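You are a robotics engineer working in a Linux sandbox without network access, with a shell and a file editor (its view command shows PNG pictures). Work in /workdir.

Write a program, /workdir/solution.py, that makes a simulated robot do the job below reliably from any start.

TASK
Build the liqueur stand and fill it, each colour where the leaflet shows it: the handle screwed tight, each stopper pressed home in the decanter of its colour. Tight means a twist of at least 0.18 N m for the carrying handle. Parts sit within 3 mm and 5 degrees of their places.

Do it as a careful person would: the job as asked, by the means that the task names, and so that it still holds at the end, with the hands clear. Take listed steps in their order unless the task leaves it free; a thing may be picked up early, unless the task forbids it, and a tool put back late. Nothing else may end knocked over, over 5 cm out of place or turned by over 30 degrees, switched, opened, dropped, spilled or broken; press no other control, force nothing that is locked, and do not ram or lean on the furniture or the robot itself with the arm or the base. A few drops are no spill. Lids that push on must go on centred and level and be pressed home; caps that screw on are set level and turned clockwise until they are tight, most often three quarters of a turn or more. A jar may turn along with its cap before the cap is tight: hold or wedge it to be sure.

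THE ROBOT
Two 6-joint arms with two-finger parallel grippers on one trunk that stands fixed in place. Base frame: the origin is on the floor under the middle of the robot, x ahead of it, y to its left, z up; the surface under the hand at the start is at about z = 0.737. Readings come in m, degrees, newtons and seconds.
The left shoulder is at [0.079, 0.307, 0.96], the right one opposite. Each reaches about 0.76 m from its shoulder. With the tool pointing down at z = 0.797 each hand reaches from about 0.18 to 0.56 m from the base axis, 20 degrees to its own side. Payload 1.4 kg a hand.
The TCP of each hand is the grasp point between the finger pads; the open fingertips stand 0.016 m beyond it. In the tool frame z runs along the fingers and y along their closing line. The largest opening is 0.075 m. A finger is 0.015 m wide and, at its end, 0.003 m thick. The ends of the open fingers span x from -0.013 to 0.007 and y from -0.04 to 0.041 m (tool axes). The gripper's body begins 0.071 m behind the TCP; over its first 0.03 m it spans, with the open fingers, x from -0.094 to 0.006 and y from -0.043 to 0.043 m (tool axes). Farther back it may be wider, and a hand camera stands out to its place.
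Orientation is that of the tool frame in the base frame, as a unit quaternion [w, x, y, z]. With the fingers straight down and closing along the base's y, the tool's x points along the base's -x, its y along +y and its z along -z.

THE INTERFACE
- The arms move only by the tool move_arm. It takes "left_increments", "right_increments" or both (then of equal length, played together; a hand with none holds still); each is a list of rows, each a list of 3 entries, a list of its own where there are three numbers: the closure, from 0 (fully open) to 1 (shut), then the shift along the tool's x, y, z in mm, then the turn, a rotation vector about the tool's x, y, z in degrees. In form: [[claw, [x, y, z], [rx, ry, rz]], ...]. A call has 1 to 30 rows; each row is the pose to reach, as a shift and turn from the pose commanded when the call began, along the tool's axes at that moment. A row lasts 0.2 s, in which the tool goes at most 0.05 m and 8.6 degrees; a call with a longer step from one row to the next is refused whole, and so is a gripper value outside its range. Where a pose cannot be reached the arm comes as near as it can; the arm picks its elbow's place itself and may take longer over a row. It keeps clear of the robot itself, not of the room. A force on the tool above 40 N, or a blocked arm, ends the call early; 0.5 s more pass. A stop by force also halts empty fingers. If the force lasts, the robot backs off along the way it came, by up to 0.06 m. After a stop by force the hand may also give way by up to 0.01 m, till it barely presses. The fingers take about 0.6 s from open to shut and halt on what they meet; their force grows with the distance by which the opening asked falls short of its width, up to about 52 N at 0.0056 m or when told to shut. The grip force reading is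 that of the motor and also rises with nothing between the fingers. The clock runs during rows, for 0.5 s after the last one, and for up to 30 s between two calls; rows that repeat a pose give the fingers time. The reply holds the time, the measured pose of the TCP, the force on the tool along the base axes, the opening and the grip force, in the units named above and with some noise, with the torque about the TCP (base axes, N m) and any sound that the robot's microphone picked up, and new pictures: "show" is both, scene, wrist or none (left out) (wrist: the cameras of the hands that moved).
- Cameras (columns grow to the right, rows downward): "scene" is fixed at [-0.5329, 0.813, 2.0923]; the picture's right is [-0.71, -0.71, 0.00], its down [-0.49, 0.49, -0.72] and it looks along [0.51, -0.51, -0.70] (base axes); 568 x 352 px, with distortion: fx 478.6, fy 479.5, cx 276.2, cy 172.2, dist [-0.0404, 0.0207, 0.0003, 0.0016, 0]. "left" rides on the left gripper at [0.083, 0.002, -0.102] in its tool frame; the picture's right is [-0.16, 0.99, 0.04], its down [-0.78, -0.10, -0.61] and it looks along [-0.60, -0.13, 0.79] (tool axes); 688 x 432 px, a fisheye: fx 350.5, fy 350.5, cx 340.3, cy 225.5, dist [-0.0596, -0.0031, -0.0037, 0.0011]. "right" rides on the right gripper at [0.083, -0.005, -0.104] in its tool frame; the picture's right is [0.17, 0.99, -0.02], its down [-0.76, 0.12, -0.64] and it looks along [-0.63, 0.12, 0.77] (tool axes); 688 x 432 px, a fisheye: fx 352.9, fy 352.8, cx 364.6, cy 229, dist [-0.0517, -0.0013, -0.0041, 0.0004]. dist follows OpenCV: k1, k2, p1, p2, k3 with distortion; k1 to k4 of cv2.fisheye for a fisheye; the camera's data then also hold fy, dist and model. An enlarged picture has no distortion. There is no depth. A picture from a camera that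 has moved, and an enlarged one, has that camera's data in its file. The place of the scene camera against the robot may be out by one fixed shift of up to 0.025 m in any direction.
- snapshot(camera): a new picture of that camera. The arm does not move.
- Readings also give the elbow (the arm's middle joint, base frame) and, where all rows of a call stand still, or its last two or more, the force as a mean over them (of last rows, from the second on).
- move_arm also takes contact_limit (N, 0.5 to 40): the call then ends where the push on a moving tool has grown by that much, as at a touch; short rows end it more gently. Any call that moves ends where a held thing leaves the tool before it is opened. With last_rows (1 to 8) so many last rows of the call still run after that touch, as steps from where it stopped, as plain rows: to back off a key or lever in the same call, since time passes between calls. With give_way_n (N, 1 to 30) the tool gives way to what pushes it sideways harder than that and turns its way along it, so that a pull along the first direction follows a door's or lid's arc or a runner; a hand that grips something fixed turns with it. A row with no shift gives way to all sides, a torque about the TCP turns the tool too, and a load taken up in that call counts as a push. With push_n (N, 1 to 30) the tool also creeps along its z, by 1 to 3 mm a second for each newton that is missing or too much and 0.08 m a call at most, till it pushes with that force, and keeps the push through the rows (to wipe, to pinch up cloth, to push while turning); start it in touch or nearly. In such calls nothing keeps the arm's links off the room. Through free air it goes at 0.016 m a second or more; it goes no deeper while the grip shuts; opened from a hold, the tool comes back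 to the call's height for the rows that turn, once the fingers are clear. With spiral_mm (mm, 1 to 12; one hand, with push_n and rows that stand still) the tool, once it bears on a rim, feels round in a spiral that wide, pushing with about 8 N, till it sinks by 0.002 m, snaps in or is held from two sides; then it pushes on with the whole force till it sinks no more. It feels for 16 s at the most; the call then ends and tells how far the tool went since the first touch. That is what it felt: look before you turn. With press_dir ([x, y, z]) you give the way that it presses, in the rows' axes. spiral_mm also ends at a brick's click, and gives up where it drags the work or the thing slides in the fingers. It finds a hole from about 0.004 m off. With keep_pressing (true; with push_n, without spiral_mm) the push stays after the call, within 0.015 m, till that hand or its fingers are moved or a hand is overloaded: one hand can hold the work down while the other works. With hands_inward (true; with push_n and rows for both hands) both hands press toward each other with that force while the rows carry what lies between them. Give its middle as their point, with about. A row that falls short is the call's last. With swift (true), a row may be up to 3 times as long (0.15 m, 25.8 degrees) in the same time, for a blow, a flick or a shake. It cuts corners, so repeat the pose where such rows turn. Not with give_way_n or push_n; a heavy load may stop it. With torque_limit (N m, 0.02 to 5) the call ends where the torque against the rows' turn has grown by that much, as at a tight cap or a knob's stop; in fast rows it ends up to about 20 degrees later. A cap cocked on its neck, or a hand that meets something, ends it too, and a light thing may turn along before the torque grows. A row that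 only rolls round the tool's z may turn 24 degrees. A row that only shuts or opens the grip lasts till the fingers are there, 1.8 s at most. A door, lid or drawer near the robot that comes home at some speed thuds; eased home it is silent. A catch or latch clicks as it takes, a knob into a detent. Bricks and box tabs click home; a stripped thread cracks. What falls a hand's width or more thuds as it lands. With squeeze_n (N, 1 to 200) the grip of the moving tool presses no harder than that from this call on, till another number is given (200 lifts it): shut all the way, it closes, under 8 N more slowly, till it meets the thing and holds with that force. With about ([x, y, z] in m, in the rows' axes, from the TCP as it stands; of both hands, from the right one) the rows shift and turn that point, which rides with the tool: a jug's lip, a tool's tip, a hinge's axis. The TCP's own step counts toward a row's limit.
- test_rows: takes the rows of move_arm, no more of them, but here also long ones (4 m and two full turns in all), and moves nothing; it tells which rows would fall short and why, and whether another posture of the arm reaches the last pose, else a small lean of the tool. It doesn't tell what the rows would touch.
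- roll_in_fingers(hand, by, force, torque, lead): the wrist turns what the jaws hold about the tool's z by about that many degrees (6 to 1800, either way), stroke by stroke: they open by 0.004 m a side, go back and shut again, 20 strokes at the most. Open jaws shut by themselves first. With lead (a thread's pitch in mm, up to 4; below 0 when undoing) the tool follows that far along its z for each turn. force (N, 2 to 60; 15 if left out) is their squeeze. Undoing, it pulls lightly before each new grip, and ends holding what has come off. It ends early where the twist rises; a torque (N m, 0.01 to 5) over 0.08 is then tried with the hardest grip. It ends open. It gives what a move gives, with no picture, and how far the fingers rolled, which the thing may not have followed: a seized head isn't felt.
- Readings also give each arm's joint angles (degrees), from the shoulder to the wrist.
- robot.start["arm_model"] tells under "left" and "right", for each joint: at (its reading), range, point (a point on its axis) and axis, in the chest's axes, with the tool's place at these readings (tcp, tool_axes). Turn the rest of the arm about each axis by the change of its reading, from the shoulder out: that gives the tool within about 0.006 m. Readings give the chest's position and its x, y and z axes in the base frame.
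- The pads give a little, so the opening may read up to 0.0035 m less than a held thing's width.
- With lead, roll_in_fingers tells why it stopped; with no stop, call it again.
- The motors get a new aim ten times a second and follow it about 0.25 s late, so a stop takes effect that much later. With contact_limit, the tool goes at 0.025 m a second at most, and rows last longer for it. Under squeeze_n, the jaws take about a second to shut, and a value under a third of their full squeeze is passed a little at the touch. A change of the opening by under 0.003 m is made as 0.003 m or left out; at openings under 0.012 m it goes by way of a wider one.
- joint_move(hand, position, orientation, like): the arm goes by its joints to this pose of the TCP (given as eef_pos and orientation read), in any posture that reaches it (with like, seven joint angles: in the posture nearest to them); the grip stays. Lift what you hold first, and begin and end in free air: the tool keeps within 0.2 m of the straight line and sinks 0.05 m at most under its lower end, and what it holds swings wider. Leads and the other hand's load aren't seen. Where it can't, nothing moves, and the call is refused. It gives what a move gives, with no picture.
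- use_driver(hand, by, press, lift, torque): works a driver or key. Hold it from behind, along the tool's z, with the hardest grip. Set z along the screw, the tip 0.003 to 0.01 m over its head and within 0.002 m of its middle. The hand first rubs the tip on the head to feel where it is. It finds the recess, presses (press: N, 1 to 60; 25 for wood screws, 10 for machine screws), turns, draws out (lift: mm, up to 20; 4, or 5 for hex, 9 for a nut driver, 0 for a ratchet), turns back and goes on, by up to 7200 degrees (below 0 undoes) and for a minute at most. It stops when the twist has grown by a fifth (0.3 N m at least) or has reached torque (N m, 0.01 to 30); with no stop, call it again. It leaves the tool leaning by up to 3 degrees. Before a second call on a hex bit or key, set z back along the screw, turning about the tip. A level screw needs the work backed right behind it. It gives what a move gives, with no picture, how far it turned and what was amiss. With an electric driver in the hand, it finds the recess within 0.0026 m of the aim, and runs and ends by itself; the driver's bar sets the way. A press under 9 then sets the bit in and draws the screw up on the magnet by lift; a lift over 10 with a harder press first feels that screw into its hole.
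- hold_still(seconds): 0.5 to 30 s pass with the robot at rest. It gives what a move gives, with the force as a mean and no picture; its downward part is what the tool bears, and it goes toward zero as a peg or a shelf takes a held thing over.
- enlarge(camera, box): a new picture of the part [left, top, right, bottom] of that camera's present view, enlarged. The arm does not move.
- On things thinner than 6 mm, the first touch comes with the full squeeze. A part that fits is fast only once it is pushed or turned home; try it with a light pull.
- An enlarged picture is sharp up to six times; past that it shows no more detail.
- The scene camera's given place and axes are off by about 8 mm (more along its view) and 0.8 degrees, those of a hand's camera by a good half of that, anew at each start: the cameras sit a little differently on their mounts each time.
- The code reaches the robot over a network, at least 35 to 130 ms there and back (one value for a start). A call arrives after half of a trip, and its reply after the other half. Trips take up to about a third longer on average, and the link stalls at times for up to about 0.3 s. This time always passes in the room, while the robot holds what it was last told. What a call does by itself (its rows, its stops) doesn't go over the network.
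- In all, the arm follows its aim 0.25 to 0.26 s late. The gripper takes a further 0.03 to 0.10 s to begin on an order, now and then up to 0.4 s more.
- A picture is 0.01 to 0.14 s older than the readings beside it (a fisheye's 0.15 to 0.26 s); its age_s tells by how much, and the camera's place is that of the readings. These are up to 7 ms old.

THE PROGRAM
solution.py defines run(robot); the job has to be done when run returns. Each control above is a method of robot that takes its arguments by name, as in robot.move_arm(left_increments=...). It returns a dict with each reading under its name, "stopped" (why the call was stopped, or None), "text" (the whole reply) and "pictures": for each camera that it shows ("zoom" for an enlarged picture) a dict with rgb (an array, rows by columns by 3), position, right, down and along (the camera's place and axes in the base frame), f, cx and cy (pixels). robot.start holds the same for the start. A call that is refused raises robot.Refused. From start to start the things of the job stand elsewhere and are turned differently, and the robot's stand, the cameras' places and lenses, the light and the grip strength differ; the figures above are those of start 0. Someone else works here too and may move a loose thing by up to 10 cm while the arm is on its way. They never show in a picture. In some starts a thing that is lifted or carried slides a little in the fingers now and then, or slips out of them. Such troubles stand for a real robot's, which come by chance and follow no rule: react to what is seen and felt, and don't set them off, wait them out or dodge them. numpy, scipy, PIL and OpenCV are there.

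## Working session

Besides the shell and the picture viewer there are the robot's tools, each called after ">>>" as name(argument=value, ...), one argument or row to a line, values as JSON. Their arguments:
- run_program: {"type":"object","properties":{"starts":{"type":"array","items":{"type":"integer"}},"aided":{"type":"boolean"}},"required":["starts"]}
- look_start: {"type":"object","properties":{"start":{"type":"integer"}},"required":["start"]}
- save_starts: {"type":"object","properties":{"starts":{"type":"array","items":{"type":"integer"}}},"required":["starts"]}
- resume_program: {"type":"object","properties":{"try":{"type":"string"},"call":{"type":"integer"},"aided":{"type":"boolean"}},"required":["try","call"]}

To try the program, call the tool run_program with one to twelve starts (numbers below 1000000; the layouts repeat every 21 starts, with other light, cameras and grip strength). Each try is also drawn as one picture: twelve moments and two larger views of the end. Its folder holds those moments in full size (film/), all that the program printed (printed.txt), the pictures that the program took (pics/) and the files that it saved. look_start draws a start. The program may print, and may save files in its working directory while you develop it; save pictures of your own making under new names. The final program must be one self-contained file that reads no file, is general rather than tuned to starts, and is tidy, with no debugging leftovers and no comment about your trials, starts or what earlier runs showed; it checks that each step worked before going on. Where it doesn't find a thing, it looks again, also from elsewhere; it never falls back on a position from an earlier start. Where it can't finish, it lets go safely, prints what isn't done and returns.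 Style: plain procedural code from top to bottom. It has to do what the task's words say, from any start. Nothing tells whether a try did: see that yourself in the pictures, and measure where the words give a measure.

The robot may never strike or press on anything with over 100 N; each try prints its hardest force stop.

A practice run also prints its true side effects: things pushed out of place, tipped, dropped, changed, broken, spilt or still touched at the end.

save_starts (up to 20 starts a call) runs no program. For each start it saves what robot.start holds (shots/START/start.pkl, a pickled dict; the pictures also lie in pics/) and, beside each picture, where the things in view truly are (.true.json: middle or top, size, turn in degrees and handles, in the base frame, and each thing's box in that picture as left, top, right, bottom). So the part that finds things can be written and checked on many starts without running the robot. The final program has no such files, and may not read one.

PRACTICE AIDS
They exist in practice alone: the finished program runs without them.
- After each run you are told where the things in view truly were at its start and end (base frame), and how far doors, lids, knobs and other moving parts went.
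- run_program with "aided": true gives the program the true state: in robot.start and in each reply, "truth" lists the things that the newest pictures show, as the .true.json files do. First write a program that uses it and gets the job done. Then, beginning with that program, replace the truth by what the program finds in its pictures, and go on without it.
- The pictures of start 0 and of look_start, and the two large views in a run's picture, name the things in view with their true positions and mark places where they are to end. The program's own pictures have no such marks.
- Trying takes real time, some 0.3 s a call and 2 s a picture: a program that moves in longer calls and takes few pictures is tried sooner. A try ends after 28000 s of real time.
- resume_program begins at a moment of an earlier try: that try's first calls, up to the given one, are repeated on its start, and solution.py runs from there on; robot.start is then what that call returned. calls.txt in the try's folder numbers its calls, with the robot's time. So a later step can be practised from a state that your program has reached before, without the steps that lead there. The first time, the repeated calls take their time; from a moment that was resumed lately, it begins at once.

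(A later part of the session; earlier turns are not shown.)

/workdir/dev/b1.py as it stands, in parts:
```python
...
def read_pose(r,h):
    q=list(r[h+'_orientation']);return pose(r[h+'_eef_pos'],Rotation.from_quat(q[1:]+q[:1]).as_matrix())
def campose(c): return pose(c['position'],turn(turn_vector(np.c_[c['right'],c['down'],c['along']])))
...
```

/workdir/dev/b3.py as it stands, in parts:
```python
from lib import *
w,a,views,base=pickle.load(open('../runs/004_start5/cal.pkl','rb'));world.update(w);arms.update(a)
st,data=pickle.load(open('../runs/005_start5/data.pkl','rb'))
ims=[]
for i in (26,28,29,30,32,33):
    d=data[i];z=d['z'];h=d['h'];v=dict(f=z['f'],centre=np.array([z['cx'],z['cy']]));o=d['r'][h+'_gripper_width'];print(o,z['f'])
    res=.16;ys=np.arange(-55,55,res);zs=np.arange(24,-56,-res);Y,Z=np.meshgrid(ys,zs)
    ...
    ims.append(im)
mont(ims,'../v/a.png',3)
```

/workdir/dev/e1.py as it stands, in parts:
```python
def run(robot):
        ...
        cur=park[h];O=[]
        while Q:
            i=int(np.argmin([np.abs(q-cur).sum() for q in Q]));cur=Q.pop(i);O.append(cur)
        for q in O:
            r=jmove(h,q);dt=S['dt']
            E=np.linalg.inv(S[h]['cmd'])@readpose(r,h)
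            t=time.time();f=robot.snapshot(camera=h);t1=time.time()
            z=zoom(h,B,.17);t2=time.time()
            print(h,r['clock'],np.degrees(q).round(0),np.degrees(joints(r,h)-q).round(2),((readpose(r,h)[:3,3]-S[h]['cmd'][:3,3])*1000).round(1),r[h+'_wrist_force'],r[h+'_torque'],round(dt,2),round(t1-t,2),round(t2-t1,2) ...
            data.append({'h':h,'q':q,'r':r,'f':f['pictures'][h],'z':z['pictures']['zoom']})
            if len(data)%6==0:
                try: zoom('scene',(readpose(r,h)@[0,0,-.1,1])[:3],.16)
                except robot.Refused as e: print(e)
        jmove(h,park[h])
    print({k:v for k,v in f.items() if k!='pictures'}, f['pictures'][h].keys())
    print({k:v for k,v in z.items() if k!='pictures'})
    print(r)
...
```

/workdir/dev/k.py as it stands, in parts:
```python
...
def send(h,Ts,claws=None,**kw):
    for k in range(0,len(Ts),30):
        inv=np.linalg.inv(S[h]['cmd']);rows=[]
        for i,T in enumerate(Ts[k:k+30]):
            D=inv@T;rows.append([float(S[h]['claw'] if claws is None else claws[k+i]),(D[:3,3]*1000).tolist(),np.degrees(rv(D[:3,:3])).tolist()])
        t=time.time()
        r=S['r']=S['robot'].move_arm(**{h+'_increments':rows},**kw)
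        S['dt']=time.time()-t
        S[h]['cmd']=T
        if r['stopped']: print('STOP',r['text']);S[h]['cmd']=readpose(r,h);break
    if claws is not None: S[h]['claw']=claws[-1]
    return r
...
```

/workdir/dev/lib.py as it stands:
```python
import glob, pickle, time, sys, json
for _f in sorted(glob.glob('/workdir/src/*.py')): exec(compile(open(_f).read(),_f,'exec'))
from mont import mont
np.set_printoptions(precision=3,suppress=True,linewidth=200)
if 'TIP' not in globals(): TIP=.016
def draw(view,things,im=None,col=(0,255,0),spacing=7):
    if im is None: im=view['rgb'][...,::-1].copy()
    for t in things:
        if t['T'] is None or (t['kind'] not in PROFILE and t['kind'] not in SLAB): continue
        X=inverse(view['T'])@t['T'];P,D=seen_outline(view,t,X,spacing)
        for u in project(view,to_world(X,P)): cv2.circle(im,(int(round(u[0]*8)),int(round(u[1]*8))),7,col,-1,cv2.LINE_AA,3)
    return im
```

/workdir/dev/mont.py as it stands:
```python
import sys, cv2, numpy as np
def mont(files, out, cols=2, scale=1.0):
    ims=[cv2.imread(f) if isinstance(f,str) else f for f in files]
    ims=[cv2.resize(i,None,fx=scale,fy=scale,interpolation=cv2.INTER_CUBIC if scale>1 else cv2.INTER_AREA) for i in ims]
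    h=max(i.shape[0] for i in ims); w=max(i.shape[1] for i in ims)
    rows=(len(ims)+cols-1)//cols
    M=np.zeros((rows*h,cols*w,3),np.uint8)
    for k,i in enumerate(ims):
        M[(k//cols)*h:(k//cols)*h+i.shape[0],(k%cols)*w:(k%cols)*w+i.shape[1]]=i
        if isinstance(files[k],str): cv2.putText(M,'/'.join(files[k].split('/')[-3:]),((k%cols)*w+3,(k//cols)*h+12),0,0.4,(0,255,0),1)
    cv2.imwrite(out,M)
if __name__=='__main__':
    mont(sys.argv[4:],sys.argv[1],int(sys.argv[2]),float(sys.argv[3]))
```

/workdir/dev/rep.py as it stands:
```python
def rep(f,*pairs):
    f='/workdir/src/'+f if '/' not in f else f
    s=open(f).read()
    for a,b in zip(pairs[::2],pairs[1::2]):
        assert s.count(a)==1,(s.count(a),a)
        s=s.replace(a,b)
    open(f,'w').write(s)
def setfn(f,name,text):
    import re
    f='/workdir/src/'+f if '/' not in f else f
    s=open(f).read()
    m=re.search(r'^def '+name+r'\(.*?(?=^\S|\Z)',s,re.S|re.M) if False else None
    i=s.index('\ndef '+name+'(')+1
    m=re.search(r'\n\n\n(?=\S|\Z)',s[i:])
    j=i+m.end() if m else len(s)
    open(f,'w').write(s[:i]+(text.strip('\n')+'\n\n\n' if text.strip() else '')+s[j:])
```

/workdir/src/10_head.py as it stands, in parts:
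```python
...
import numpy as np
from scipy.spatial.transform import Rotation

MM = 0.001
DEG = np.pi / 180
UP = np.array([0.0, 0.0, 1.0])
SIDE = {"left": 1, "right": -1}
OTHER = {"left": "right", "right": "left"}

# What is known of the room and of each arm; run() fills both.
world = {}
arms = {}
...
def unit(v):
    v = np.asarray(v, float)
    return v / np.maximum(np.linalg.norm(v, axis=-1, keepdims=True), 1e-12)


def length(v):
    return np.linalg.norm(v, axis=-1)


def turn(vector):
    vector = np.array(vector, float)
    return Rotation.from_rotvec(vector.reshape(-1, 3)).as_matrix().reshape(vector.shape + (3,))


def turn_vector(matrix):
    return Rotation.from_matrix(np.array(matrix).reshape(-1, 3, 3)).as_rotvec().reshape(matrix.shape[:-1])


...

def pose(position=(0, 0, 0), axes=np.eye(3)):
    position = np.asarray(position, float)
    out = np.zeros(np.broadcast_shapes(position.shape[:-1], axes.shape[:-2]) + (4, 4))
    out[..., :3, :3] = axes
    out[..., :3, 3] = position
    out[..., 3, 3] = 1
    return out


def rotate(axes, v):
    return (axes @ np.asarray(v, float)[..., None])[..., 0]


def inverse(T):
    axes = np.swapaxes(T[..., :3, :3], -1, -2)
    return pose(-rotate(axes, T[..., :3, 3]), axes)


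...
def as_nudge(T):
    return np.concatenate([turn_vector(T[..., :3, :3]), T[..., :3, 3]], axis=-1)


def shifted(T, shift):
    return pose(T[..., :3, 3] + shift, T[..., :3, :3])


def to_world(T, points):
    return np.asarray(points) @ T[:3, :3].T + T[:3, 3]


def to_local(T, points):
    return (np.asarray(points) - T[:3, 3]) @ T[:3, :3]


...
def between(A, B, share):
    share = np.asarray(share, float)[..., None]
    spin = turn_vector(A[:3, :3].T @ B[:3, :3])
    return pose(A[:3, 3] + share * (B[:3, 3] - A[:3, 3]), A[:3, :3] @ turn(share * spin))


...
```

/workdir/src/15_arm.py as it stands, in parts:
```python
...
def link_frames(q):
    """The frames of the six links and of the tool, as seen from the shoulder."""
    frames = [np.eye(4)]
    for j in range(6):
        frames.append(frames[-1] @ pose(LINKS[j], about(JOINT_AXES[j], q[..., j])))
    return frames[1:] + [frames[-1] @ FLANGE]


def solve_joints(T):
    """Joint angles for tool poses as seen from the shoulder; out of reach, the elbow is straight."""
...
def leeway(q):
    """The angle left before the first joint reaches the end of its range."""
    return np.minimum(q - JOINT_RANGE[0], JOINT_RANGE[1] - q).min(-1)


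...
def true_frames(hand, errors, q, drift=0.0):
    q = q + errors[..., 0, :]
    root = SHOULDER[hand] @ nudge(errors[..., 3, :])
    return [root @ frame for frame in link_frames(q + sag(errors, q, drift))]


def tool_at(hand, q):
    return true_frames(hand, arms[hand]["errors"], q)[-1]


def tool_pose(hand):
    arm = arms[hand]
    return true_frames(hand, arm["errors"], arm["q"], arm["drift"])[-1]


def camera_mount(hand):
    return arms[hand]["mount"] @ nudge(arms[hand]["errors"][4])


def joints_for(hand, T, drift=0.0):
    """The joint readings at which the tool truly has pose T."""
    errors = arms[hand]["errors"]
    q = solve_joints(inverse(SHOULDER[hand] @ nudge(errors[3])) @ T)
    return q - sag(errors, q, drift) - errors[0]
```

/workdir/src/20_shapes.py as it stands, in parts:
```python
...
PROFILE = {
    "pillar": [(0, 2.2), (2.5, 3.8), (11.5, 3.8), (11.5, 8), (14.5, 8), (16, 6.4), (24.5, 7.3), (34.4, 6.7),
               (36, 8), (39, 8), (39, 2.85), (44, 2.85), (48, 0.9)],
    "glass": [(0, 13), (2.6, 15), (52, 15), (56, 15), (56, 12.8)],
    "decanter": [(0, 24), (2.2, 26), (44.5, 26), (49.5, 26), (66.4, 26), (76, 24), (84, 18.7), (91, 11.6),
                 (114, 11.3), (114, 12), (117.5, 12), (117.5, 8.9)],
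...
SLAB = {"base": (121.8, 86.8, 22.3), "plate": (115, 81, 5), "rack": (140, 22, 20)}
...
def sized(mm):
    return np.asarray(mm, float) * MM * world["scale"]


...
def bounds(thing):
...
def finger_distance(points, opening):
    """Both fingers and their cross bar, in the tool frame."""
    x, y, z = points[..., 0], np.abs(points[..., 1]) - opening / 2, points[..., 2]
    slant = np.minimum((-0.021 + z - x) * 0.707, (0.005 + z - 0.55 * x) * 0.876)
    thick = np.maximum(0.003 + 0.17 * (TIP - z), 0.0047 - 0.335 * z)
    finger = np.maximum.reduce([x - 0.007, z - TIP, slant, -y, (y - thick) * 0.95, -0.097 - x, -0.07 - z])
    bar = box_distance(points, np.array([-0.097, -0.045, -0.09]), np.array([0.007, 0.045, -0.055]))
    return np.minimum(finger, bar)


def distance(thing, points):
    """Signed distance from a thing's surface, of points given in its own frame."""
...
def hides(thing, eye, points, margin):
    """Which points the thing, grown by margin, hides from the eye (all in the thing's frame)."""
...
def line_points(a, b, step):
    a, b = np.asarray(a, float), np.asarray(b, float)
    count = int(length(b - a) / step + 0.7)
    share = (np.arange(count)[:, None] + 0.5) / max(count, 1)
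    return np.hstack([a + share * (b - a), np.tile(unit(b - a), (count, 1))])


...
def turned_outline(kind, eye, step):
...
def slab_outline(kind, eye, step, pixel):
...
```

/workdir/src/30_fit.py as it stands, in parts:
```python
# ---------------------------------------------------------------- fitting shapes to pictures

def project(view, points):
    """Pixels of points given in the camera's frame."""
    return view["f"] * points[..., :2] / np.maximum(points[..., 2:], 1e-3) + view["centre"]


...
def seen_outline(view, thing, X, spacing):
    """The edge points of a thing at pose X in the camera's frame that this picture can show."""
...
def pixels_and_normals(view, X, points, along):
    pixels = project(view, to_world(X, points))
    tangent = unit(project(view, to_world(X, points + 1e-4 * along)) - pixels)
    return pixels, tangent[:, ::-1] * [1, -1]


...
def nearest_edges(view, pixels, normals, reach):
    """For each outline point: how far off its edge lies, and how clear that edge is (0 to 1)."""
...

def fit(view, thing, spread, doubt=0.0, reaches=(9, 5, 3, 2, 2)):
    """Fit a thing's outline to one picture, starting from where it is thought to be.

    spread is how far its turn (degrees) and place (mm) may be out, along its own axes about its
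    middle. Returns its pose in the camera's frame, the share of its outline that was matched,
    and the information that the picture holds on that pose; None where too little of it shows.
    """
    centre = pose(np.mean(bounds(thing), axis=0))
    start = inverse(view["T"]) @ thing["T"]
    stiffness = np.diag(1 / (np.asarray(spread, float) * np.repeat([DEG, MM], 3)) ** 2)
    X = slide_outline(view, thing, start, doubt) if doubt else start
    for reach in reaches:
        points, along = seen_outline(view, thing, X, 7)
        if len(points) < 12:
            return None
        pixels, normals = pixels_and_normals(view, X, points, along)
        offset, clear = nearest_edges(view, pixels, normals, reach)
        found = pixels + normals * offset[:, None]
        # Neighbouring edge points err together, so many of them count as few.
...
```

View /workdir/v/a.png

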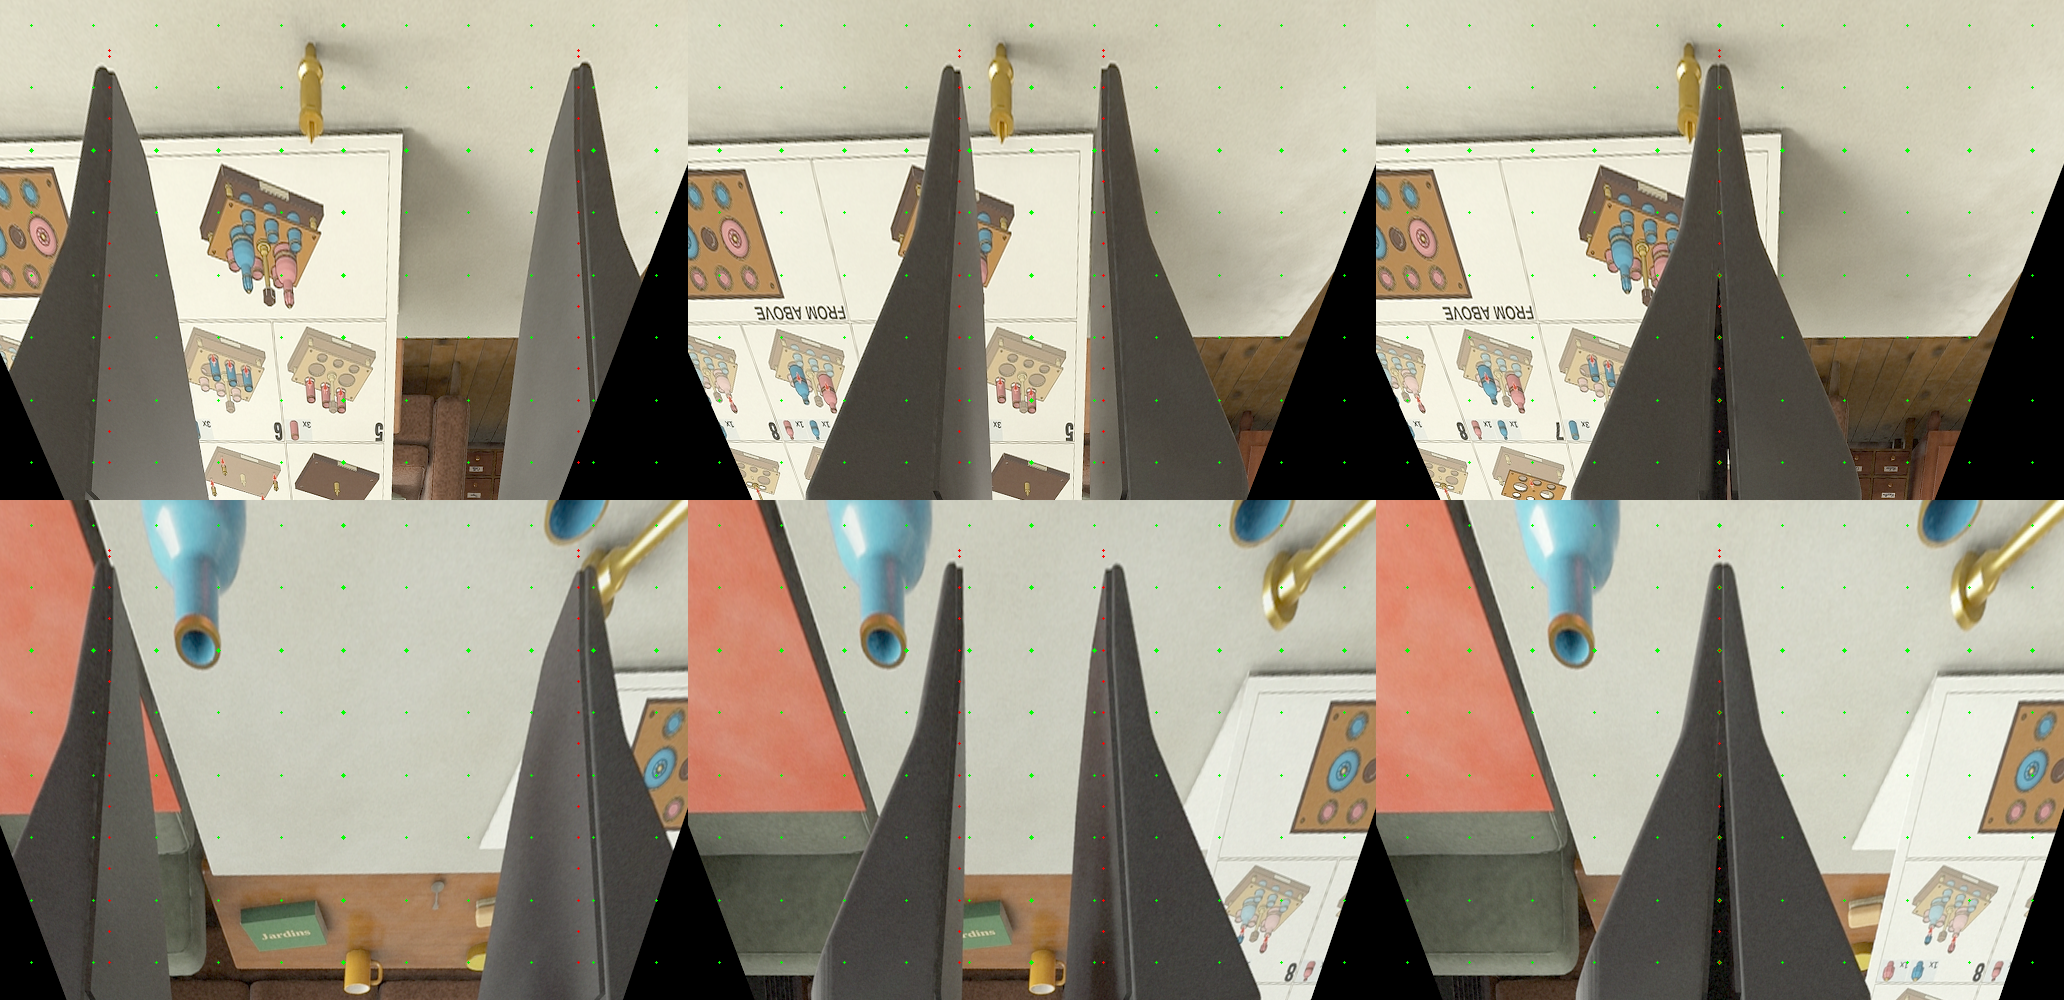

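```bash
cd /workdir; cat > src/34_clear.py <<'E'
# ---------------------------------------------------------------- keeping clear of things
# The arm is a set of balls: x, y, z and radius, in mm.

FINGER_BALLS = np.array([(x, r, z, r) for z, r, far, count in (
    (13.5, 1.5, -6, 4), (10, 1.8, -10, 4), (5, 2.2, -15, 4), (-1, 2.6, -21, 4), (-8, 3.3, -28, 4),
    (-16, 4.3, -36, 4), (-26, 6.2, -46, 4), (-37, 8.5, -58, 4), (-49, 11, -84, 5))
    for x in np.linspace(far + r, 7 - r, count)])
BODY_BALLS = np.array(
    [(x, y, -73, 22) for x in (-79, -56, -33, -10) for y in (-29, 0, 29)]
    + [(-44, 0, z, 35) for z in (-105, -130, -155, -180)] + [(-84, 0, -100, 20)]
    + [(x, 0, -125, 16) for x in (0, 20, 40, 60)])
LINK_BALLS = {1: [(0, 0, z, 48) for z in (90, 150, 210, 264)], 2: [(x, 0, 60, 43) for x in (50, 100, 150, 200, 245)],
              3: [(35, 0, 35, 38), (74, 0, 50, 40), (74, 0, 85, 40)]}
TRUNK = {"kind": "trunk", "T": pose(), "box": [(-0.3, -0.38, 0), (0.13, 0.38, 0.99)], "rough": True}
ROOMY = 0.04


def placed_balls(T, balls):
    centres = balls[..., :3] @ np.swapaxes(T[..., :3, :3], -1, -2) + T[..., None, :3, 3]
    return np.concatenate([centres, np.broadcast_to(balls[..., 3:], centres.shape[:-1] + (1,))], axis=-1)


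def hand_balls(hand, opening):
    finger = FINGER_BALLS * MM + [0, opening / 2, 0, 0]
    camera = np.append(to_world(camera_mount(hand), (0, 0, -0.018)), 0.03)
    return np.vstack([finger, finger * [1, -1, 1, 1], BODY_BALLS * MM, camera])


def thing_balls(kind):
    if kind in SLAB:
        a, b, c = sized(SLAB[kind])
        return np.array([(x, y, c / 2, c / 2) for x in np.linspace(-a, a, 11) for y in np.linspace(-b, b, 8)])
    profile = sized(PROFILE[kind])
    profile = np.vstack([profile, (profile[1:] + profile[:-1])[np.diff(profile[:, 0]) > 0.02] / 2])
    return np.array([(r * np.cos(a), r * np.sin(a), z, 0) for z, r in profile for a in np.arange(8) * np.pi / 4])


def arm_balls(hand, q, opening, loaded=True):
    frames = true_frames(hand, arms[hand]["errors"], q)
    parts = [placed_balls(frames[-1], hand_balls(hand, opening))]
    parts += [placed_balls(frames[j], np.array(balls) * MM) for j, balls in LINK_BALLS.items()]
    held = arms[hand]["held"]
    if loaded and held:
        parts.append(placed_balls(frames[-1] @ held["in hand"], thing_balls(held["kind"])))
    return np.concatenate(parts, axis=-2)


def obstacles(*without):
    return [TRUNK] + [t for t in world["things"] if t["T"] is not None and not any(t is w for w in without)]


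def clearance(balls, things, most=ROOMY):
    """The least gap between each set of balls and the things, up to most."""
    flat = balls.reshape(-1, 4)
    gaps = np.full(len(flat), most)
    lows, highs = (np.ascontiguousarray(flat[:, :3].T + way * (flat[:, 3] + most)) for way in (-1, 1))
    for thing in things:
        corners = to_world(thing["T"], list(itertools.product(*bounds(thing).T)))
        near = np.flatnonzero(((lows < corners.max(0)[:, None]) & (highs > corners.min(0)[:, None])).all(0))
        if len(near):
            gaps[near] = np.minimum(gaps[near], distance(thing, to_local(thing["T"], flat[near, :3])) - flat[near, 3])
    return gaps.reshape(balls.shape[:-1]).min(-1)


def over_table(balls):
    return (balls[..., 2] - balls[..., 3]).min(-1) - world["table"]


def room_around(hand, q):
    """The gap between the arm with its load and everything else, for postures q."""
    arm, other = arms[hand], OTHER[hand]
    balls = arm_balls(hand, q, max(arm["width"], arm["opening"]))
    gap = np.minimum(clearance(balls, obstacles(arm["held"])), over_table(balls))
    theirs = arm_balls(other, arms[other]["q"], WIDEST, loaded=False)
    theirs = theirs[(theirs[:, 3] > 0.025) | (np.arange(len(theirs)) % 6 == 0)]
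    apart = cdist(balls[..., :3].reshape(-1, 3), theirs[:, :3]) - theirs[:, 3]
    return np.minimum(gap, (apart.min(1).reshape(balls.shape[:-1]) - balls[..., 3]).min(-1) - 0.04)


def effort(step):
    """About how many metres the hand's farthest part goes in a change of posture."""
    return length(step * [0.6, 0.45, 0.35, 0.28, 0.22, 0.14])


def tightness(hand, a, b):
    """The least gap on the way from posture a to b, and how far the hand goes close to things."""
    count = int(effort(b - a) / 0.012) + 2
    gaps = room_around(hand, np.linspace(a, b, count))
    return gaps.min(), 0.012 * ((1 - gaps / ROOMY) ** 2).sum()


def route(hand, goal):
    """Postures that lead clear of everything to the goal, or None."""
    start, chance = arms[hand]["q"], world["chance"]
    ends = np.array([start, goal])
    needed = min(0.014, room_around(hand, ends).min() - 2 * MM)
    tools = tool_at(hand, ends)
    inward = unit((SHOULDER[hand][:3, 3] - tools[:, :3, 3]) * [1, 1, 0])
    nodes = np.vstack([ends] + [joints_for(hand, shifted(tools, UP * up + inward * back - tools[:, :3, 2] * out))
                                for up, back, out in ((0.04, 0, 0), (0.09, 0.01, 0), (0.15, 0.04, 0),
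                                                      (0.06, 0.06, 0), (0.02, 0, 0.06), (0.17, 0.13, 0))])
    nodes = nodes[(leeway(nodes) > -6 * DEG * (nodes[:, 2] < JOINT_RANGE[0, 2])) | (np.arange(len(nodes)) < 2)]
    tested = {}
    for _ in range(4):
        costs = effort(nodes[:, None] - nodes) + 0.06
        for _ in range(60):
            for pair, cost in tested.items():
                costs[pair] = costs[pair[::-1]] = cost
            total, before = dijkstra(costs, indices=0, return_predecessors=True)
            if total[1] > 100:
                break
            path = [1]
            while path[0]:
                path.insert(0, before[path[0]])
            fresh = [pair for pair in zip(path, path[1:]) if pair not in tested]
            if not fresh:
                return nodes[path[1:]]
            for pair in fresh:
                least, close = tightness(hand, *nodes[list(pair)])
                tested[pair] = costs[pair] + 6 * close if least > needed else 1e3
        extra = ends[chance.integers(2, size=300)] + chance.normal(size=(300, 6)) * chance.uniform(0.1, 0.6, (300, 1))
        extra = extra[leeway(extra) > 0]
        nodes = np.vstack([nodes, extra[room_around(hand, extra) > 0.03][:14]])
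    return None


E
cat > src/40_move.py <<'E'
# ---------------------------------------------------------------- moving and looking

def read_pose(reply, hand):
    w, x, y, z = reply[hand + "_orientation"]
    return pose(reply[hand + "_eef_pos"], Rotation.from_quat([x, y, z, w]).as_matrix())


def picture_pose(picture):
    return pose(picture["position"], turn(turn_vector(np.column_stack([picture[k] for k in ("right", "down", "along")]))))


def take_readings(reply):
    for hand, arm in arms.items():
        arm["read"] = read_pose(reply, hand)
        q = solve_joints(inverse(SHOULDER[hand]) @ arm["read"])
        arm["drift"] = np.clip(arm["drift"] + (q - arm["q"]) / (0.1 * DEG), -1, 1)
        arm.update(q=q, width=reply[hand + "_gripper_width"], force=np.array(reply[hand + "_wrist_force"]),
                   torque=np.array(reply[hand + "_torque"]))
        if arm["held"]:
            arm["held"]["T"] = tool_pose(hand) @ arm["held"]["in hand"]


def wake_up(robot):
    world.clear()
    world.update(robot=robot, scale=1.0, table=TABLE_HEIGHT, things=[], sightings=[], chance=np.random.default_rng(0))
    for hand in SIDE:
        lens = robot.start["pictures"][hand]
        arms[hand] = {"errors": USUAL_ERRORS, "lens": lens, "mount": inverse(read_pose(robot.start, hand)) @ picture_pose(lens),
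                      "q": np.zeros(6), "drift": np.zeros(6), "opening": WIDEST, "held": None}
    take_readings(robot.start)


def play(hand, postures, openings=None, **options):
    """Run through postures, a row each. Returns why the arm was stopped, or None."""
    arm, robot = arms[hand], world["robot"]
    openings = np.broadcast_to(arm["opening"] if openings is None else openings, len(postures))
    aims = SHOULDER[hand] @ link_frames(np.array(postures))[-1]
    origin = arm["read"]
    for first in range(0, len(aims), 30):
        steps = as_nudge(inverse(origin) @ aims[first:first + 30])
        rows = [[float(np.clip(1 - opening / WIDEST, 0, 1)), (step[3:] / MM).tolist(), (step[:3] / DEG).tolist()]
                for step, opening in zip(steps, openings[first:])]
        reply = robot.move_arm(**{hand + "_increments": rows}, **options)
        origin, arm["opening"] = aims[first + len(rows) - 1], float(openings[first + len(rows) - 1])
        take_readings(reply)
        if reply["stopped"]:
            return reply["stopped"]
    return None


def paced(postures, pace):
    """Pick rows from a finely divided way, so that the tool starts and ends gently."""
    tools = link_frames(postures)[-1]
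    steps = as_nudge(inverse(tools[:-1]) @ tools[1:])
    rows = np.append(0, np.cumsum(np.maximum(length(steps[:, 3:]) / 0.046, length(steps[:, :3]) / (8 * DEG)) + 1e-9))
    count = int(rows[-1] / pace + 2.3)
    speed = np.minimum(np.minimum(np.arange(count) + 1, count - np.arange(count)) / 2.2, 1)
    marks = np.cumsum(speed) / speed.sum() * rows[-1]
    return np.column_stack([np.interp(np.append(marks, rows[-1]), rows, joint) for joint in postures.T])


def travel(hand, goal):
    """Take the arm round all things to a posture. Tells whether it got there."""
    for _ in range(2):
        postures = route(hand, goal)
        if postures is None:
            return False
        if not any(play(hand, paced(np.linspace(arms[hand]["q"], q, 60), 1.0)) for q in postures):
            return True
        if arms[hand]["held"] and not still_holds(hand):
            return False
    return False


def glide(hand, T, pace=0.4, **options):
    """Move the tool straight to pose T. Returns why it was stopped, or None."""
    postures = joints_for(hand, between(tool_pose(hand), T, np.linspace(0, 1, 30)), arms[hand]["drift"])
    return play(hand, paced(postures, pace), **options)


def settle(hand, T, tolerance=0.5 * MM, point=(0, 0, 0), pace=0.4):
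    """Glide to T, then make up for friction until a point of the tool is within tolerance."""
    for _ in range(5):
        miss = inverse(T) @ tool_pose(hand)
        if length(to_world(miss, point) - point) < tolerance and length(turn_vector(miss[:3, :3])) < DEG:
            break
        if glide(hand, T, pace):
            return False
    return True


def set_fingers(hand, opening, rows=1, **options):
    arm = arms[hand]
    return play(hand, [arm["q"]] * rows, np.linspace(arm["width"], opening, rows + 1)[1:], **options)


def still_holds(hand):
    return arms[hand]["width"] > 3 * MM


def look(hand, points, margin=0.01):
    """An enlarged picture of the surroundings of some points, or None if they are out of view."""
    arm, lens = arms[hand], arms[hand]["lens"]
    around = np.reshape(points, (-1, 1, 3)) + margin * np.vstack([np.eye(3), -np.eye(3)])
    local = to_local(tool_pose(hand) @ camera_mount(hand), around.reshape(-1, 3))
    angle = np.minimum(np.arctan2(length(local[:, :2]), local[:, 2]), 1.0)
    radius = lens["f"] * angle * np.polyval([*lens["dist"][::-1], 1], angle ** 2)
    pixels = unit(local[:, :2]) * radius[:, None] + [lens["cx"], lens["cy"]]
    middle, half = (pixels.max(0) + pixels.min(0)) / 2, np.maximum(np.ptp(pixels, axis=0) / 2, 55)
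    box = np.clip([middle - half, middle + half], 0, lens["rgb"].shape[1::-1]).astype(int)
    if np.ptp(box, axis=0).min() < 30:
        return None
    picture = world["robot"].enlarge(camera=hand, box=box.ravel().tolist())["pictures"]["zoom"]
    q = solve_joints(inverse(SHOULDER[hand]) @ picture_pose(picture) @ inverse(arm["mount"]))
    return place_view({"rgb": picture["rgb"], "f": picture["f"], "centre": np.array([picture["cx"], picture["cy"]]),
                       "hand": hand, "q": q, "drift": arm["drift"], "width": arm["width"], "cache": {}})


def place_view(view):
    """Work out where camera and fingers were for a picture, by what is now known of the arm."""
    tool = true_frames(view["hand"], arms[view["hand"]]["errors"], view["q"], view["drift"])[-1]
    view.update(T=tool @ camera_mount(view["hand"]), fingers=[{"kind": "fingers", "T": tool, "opening": view["width"]}])
    return view


def look_at(hand, thing, margin=0.01):
    return look(hand, to_world(thing["T"], list(itertools.product(*bounds(thing).T))), margin)


def viewpoints(hand, point, radius, count=12000):
    """Random postures whose camera shows a ball round the point beside the fingers; and the cameras' places."""
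    q = world["chance"].uniform(JOINT_RANGE[0] + 5 * DEG, JOINT_RANGE[1] - 5 * DEG, (count, 6))
    x, y, _ = to_local(SHOULDER[hand], point)
    q[:, 0] = np.arctan2(y, x) + q[:, 0] * 0.5
    q[:, 1] = world["chance"].uniform(0, 115 * DEG, count) - q[:, 2] - q[:, 3]
    q = q[leeway(q) > 5 * DEG]
    tool = tool_at(hand, q)
    eye = camera_mount(hand)[:3, 3]
    sight = rotate(np.swapaxes(tool[:, :3, :3], 1, 2), point - tool[:, :3, 3]) - eye
    size = np.arctan2(radius, length(sight))
    shows = ((np.abs(np.arctan2(-sight[:, 0], sight[:, 2]) - 17 * DEG) < np.maximum(14 * DEG - size, 4 * DEG))
             & (np.abs(np.arcsin(unit(sight)[:, 1])) < np.maximum(34 * DEG - size, 10 * DEG)))
    q, tool = q[shows], tool[shows]
    free = room_around(hand, q) > 0.025
    return q[free], tool[free, :3, 3] + tool[free, :3, :3] @ eye


def park(hand):
    """Fold the arm away on its own side."""
    goal = DEG * np.array([38 * SIDE[hand], -22, 8, 72, 0, 0])
    return effort(goal - arms[hand]["q"]) < 0.05 or travel(hand, goal)


E
cd dev; python3 - <<'E'
from rep import *
rep('10_head.py','from scipy.spatial.transform','from scipy.sparse.csgraph import dijkstra\nfrom scipy.spatial.distance import cdist\nfrom scipy.spatial.transform','OTHER = {"left": "right", "right": "left"}\n','OTHER = {"left": "right", "right": "left"}\nTABLE_HEIGHT = 0.74\n')
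setfn('20_shapes.py','outline','''
def finger_outline(step):
    """The outer edges of the fully open fingers."""
    chain = np.array([(-5, 0, 13.6), (7, 0, 13.4), (7, 1.8, 13.6), (7, 6.5, -13.5), (7, 18, -41)]) * MM + [0, WIDEST / 2, 0]
    return [line_points(a * [1, side, 1], b * [1, side, 1], step) for a, b in zip(chain, chain[1:]) for side in (1, -1)]


def outline(kind, eye, step, pixel=0.0):
    """Points and directions along the edges that a thing shows to an eye, in its own frame."""
    if kind == "fingers":
        return np.hsplit(np.vstack(finger_outline(step / 2)), 2)
    edges = np.vstack(turned_outline(kind, eye, step) if kind in PROFILE else slab_outline(kind, eye, step, pixel))
    return np.hsplit(edges[~hides({"kind": kind}, eye, edges[:, :3], -0.08 * MM)], 2)
''')
rep('20_shapes.py','''    thick = np.maximum(0.003 + 0.17 * (TIP - z), 0.0047 - 0.335 * z)''','''    thick = np.maximum(0.0044 - 0.17 * z, 0.001 - 0.42 * z)''','z - TIP, slant','z - 0.014, slant','(-0.021 + z - x)','(-0.019 + z - x)')
rep('30_fit.py','def fit(view, thing, spread, doubt=0.0, reaches=(9, 5, 3, 2, 2)):','def fit(view, thing, spread, doubt=0.0, reaches=(9, 5, 3, 2, 2), axes=np.eye(3)):',
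'''may be out, along its own axes about its
    middle. Returns''','''may be out, along the axes and about its
    middle. Returns''',
'''    stiffness = np.diag(1 / (np.asarray(spread, float) * np.repeat([DEG, MM], 3)) ** 2)
''','''    stiffness = np.kron(np.eye(2), thing["T"][:3, :3].T @ axes) / (np.asarray(spread) * np.repeat([DEG, MM], 3))
    stiffness = stiffness @ stiffness.T
''')
E
cat > b4.py <<'E'
from lib import *
w,a,views,base=pickle.load(open('../runs/004_start5/cal.pkl','rb'));world.update(w);arms.update(a)
st,data=pickle.load(open('../runs/005_start5/data.pkl','rb'))
ims=[]
for i in (26,30):
    d=data[i];z=d['z'];h=d['h'];F=dict(kind='fingers',opening=.075,T=pose())
    v=dict(rgb=z['rgb'],cache={},f=z['f'],centre=np.array([z['cx'],z['cy']]),T=arms[h]['mount'],fingers=[F])
    f=fit(v,F,[.3,.3,.3,6,6,6],.012,(20,12,7,4,2,2));print(f['match'],f['count'],as_nudge(camera_mount(h)@f['X'])/np.repeat([DEG,MM],3))
    X=f['X'];P,D=seen_outline(v,F,X,7);im=z['rgb'][...,::-1].copy()
    for u in project(v,to_world(X,P)): cv2.circle(im,(int(round(u[0]*8)),int(round(u[1]*8))),7,(0,255,0),-1,cv2.LINE_AA,3)
    ims.append(im)
mont(ims,'../v/a.png',2)
E
python3 b4.py
```

```text
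0.845525860786438 182 [ 0.145  0.224 -0.26  -0.088 -0.205  2.146]
0.790197491645813 183 [-0.139  0.302  0.109  0.734  0.172  0.833]
```

```bash
cd /workdir/dev; cat >> b4.py <<'E'
for i in (26,30):
    d=data[i];z=d['z'];h=d['h'];F=dict(kind='fingers',opening=.075,T=pose())
    v=dict(rgb=z['rgb'],cache={},f=z['f'],centre=np.array([z['cx'],z['cy']]),T=camera_mount(h),fingers=[F])
    for seg in finger_outline(.0015):
        U,N=pixels_and_normals(v,inverse(v['T']),seg[:,:3],seg[:,3:]);off,cl=nearest_edges(v,U,N,5)
        print(h,seg[0,:3]*1e3,N[0].round(1),(off*.115/v['f']*1e3).round(2))
E
python3 b4.py
```

```text
0.845525860786438 182 [ 0.145  0.224 -0.26  -0.088 -0.205  2.146]
0.790197491645813 183 [-0.139  0.302  0.109  0.734  0.172  0.833]
left [-4.25  37.5   13.587] [-1.  -0.1] [0.61 0.71 0.77 0.79 0.82 0.82 0.84 0.84]
left [ -4.25  -37.5    13.587] [-1.   0.3] [-0.3  -0.4  -0.4  -0.4  -0.41 -0.44 -0.43 -0.45]
left [ 7.  38.4 13.5] [-0.1 -1. ] [0.27]
left [  7.  -38.4  13.5] [0. 1.] [0.14]
left [ 7.    39.424 12.887] [ 0.8 -0.6] [0.11 0.15 0.15 0.17 0.16 0.17 0.18 0.17 0.19 0.2  0.19 0.21 0.23 0.23 0.23 0.25 0.25 0.28 0.35]
left [  7.    -39.424  12.887] [0.8 0.6] [-0.13 -0.23 -0.24 -0.23 -0.24 -0.26 -0.22 -0.22 -0.21 -0.23 -0.25 -0.26 -0.28 -0.3  -0.3  -0.29 -0.29 -0.1  -0.4 ]
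left [  7.     44.288 -14.188] [ 0.6 -0.8] [ 0.38  0.38  0.39  0.39  0.4   0.29  0.89  0.18 -0.71  0.21  0.01 -0.11 -0.29 -0.09 -0.04  0.25 -0.01 -0.18 -0.62  0.27]
left [  7.    -44.288 -14.188] [0.7 0.7] [-0.37 -0.27 -0.32 -0.3  -0.47 -0.34 -0.27 -0.17 -0.33 -0.35 -0.38 -0.38 -0.37 -0.36 -0.38 -0.33 -0.58 -0.34 -0.34  0.6 ]
right [-4.25  37.5   13.587] [-0.9 -0.3] [-0.07  0.05  0.06  0.06  0.06  0.06  0.08  0.03]
right [ -4.25  -37.5    13.587] [-1.   0.1] [-0.52 -0.45 -0.33 -0.89 -0.77 -0.59 -0.64 -0.61]
right [ 7.  38.4 13.5] [ 0.1 -1. ] [-0.27]
right [  7.  -38.4  13.5] [-0.2  1. ] [-0.13]
right [ 7.    39.424 12.887] [ 0.9 -0.5] [0.48 0.43 0.48 0.42 0.53 0.54 0.42 0.56 0.56 0.57 0.57 0.58 0.5  0.58 0.58 0.6  0.61 0.63 0.66]
right [  7.    -39.424  12.887] [0.8 0.6] [-0.19 -0.33 -0.33 -0.33 -0.34 -0.37 -0.38 -0.4  -0.4  -0.41 -0.43 -0.44 -0.44 -0.48 -0.5  -0.53 -0.54 -0.55 -0.61]
right [  7.     44.288 -14.188] [ 0.7 -0.7] [ 0.64  0.52  0.58  0.61  0.54  0.83  0.7   0.51  0.63  0.59  0.52  0.6   0.62  0.59 -0.33 -0.16 -0.88 -0.88 -0.88 -0.88]
right [  7.    -44.288 -14.188] [0.6 0.8] [-0.64 -0.63 -0.63 -0.65 -0.66 -0.67 -0.69 -0.71 -0.72 -0.77 -0.54 -0.57 -0.56 -0.52 -0.52  0.01  0.17  0.42  0.18 -0.24]
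```

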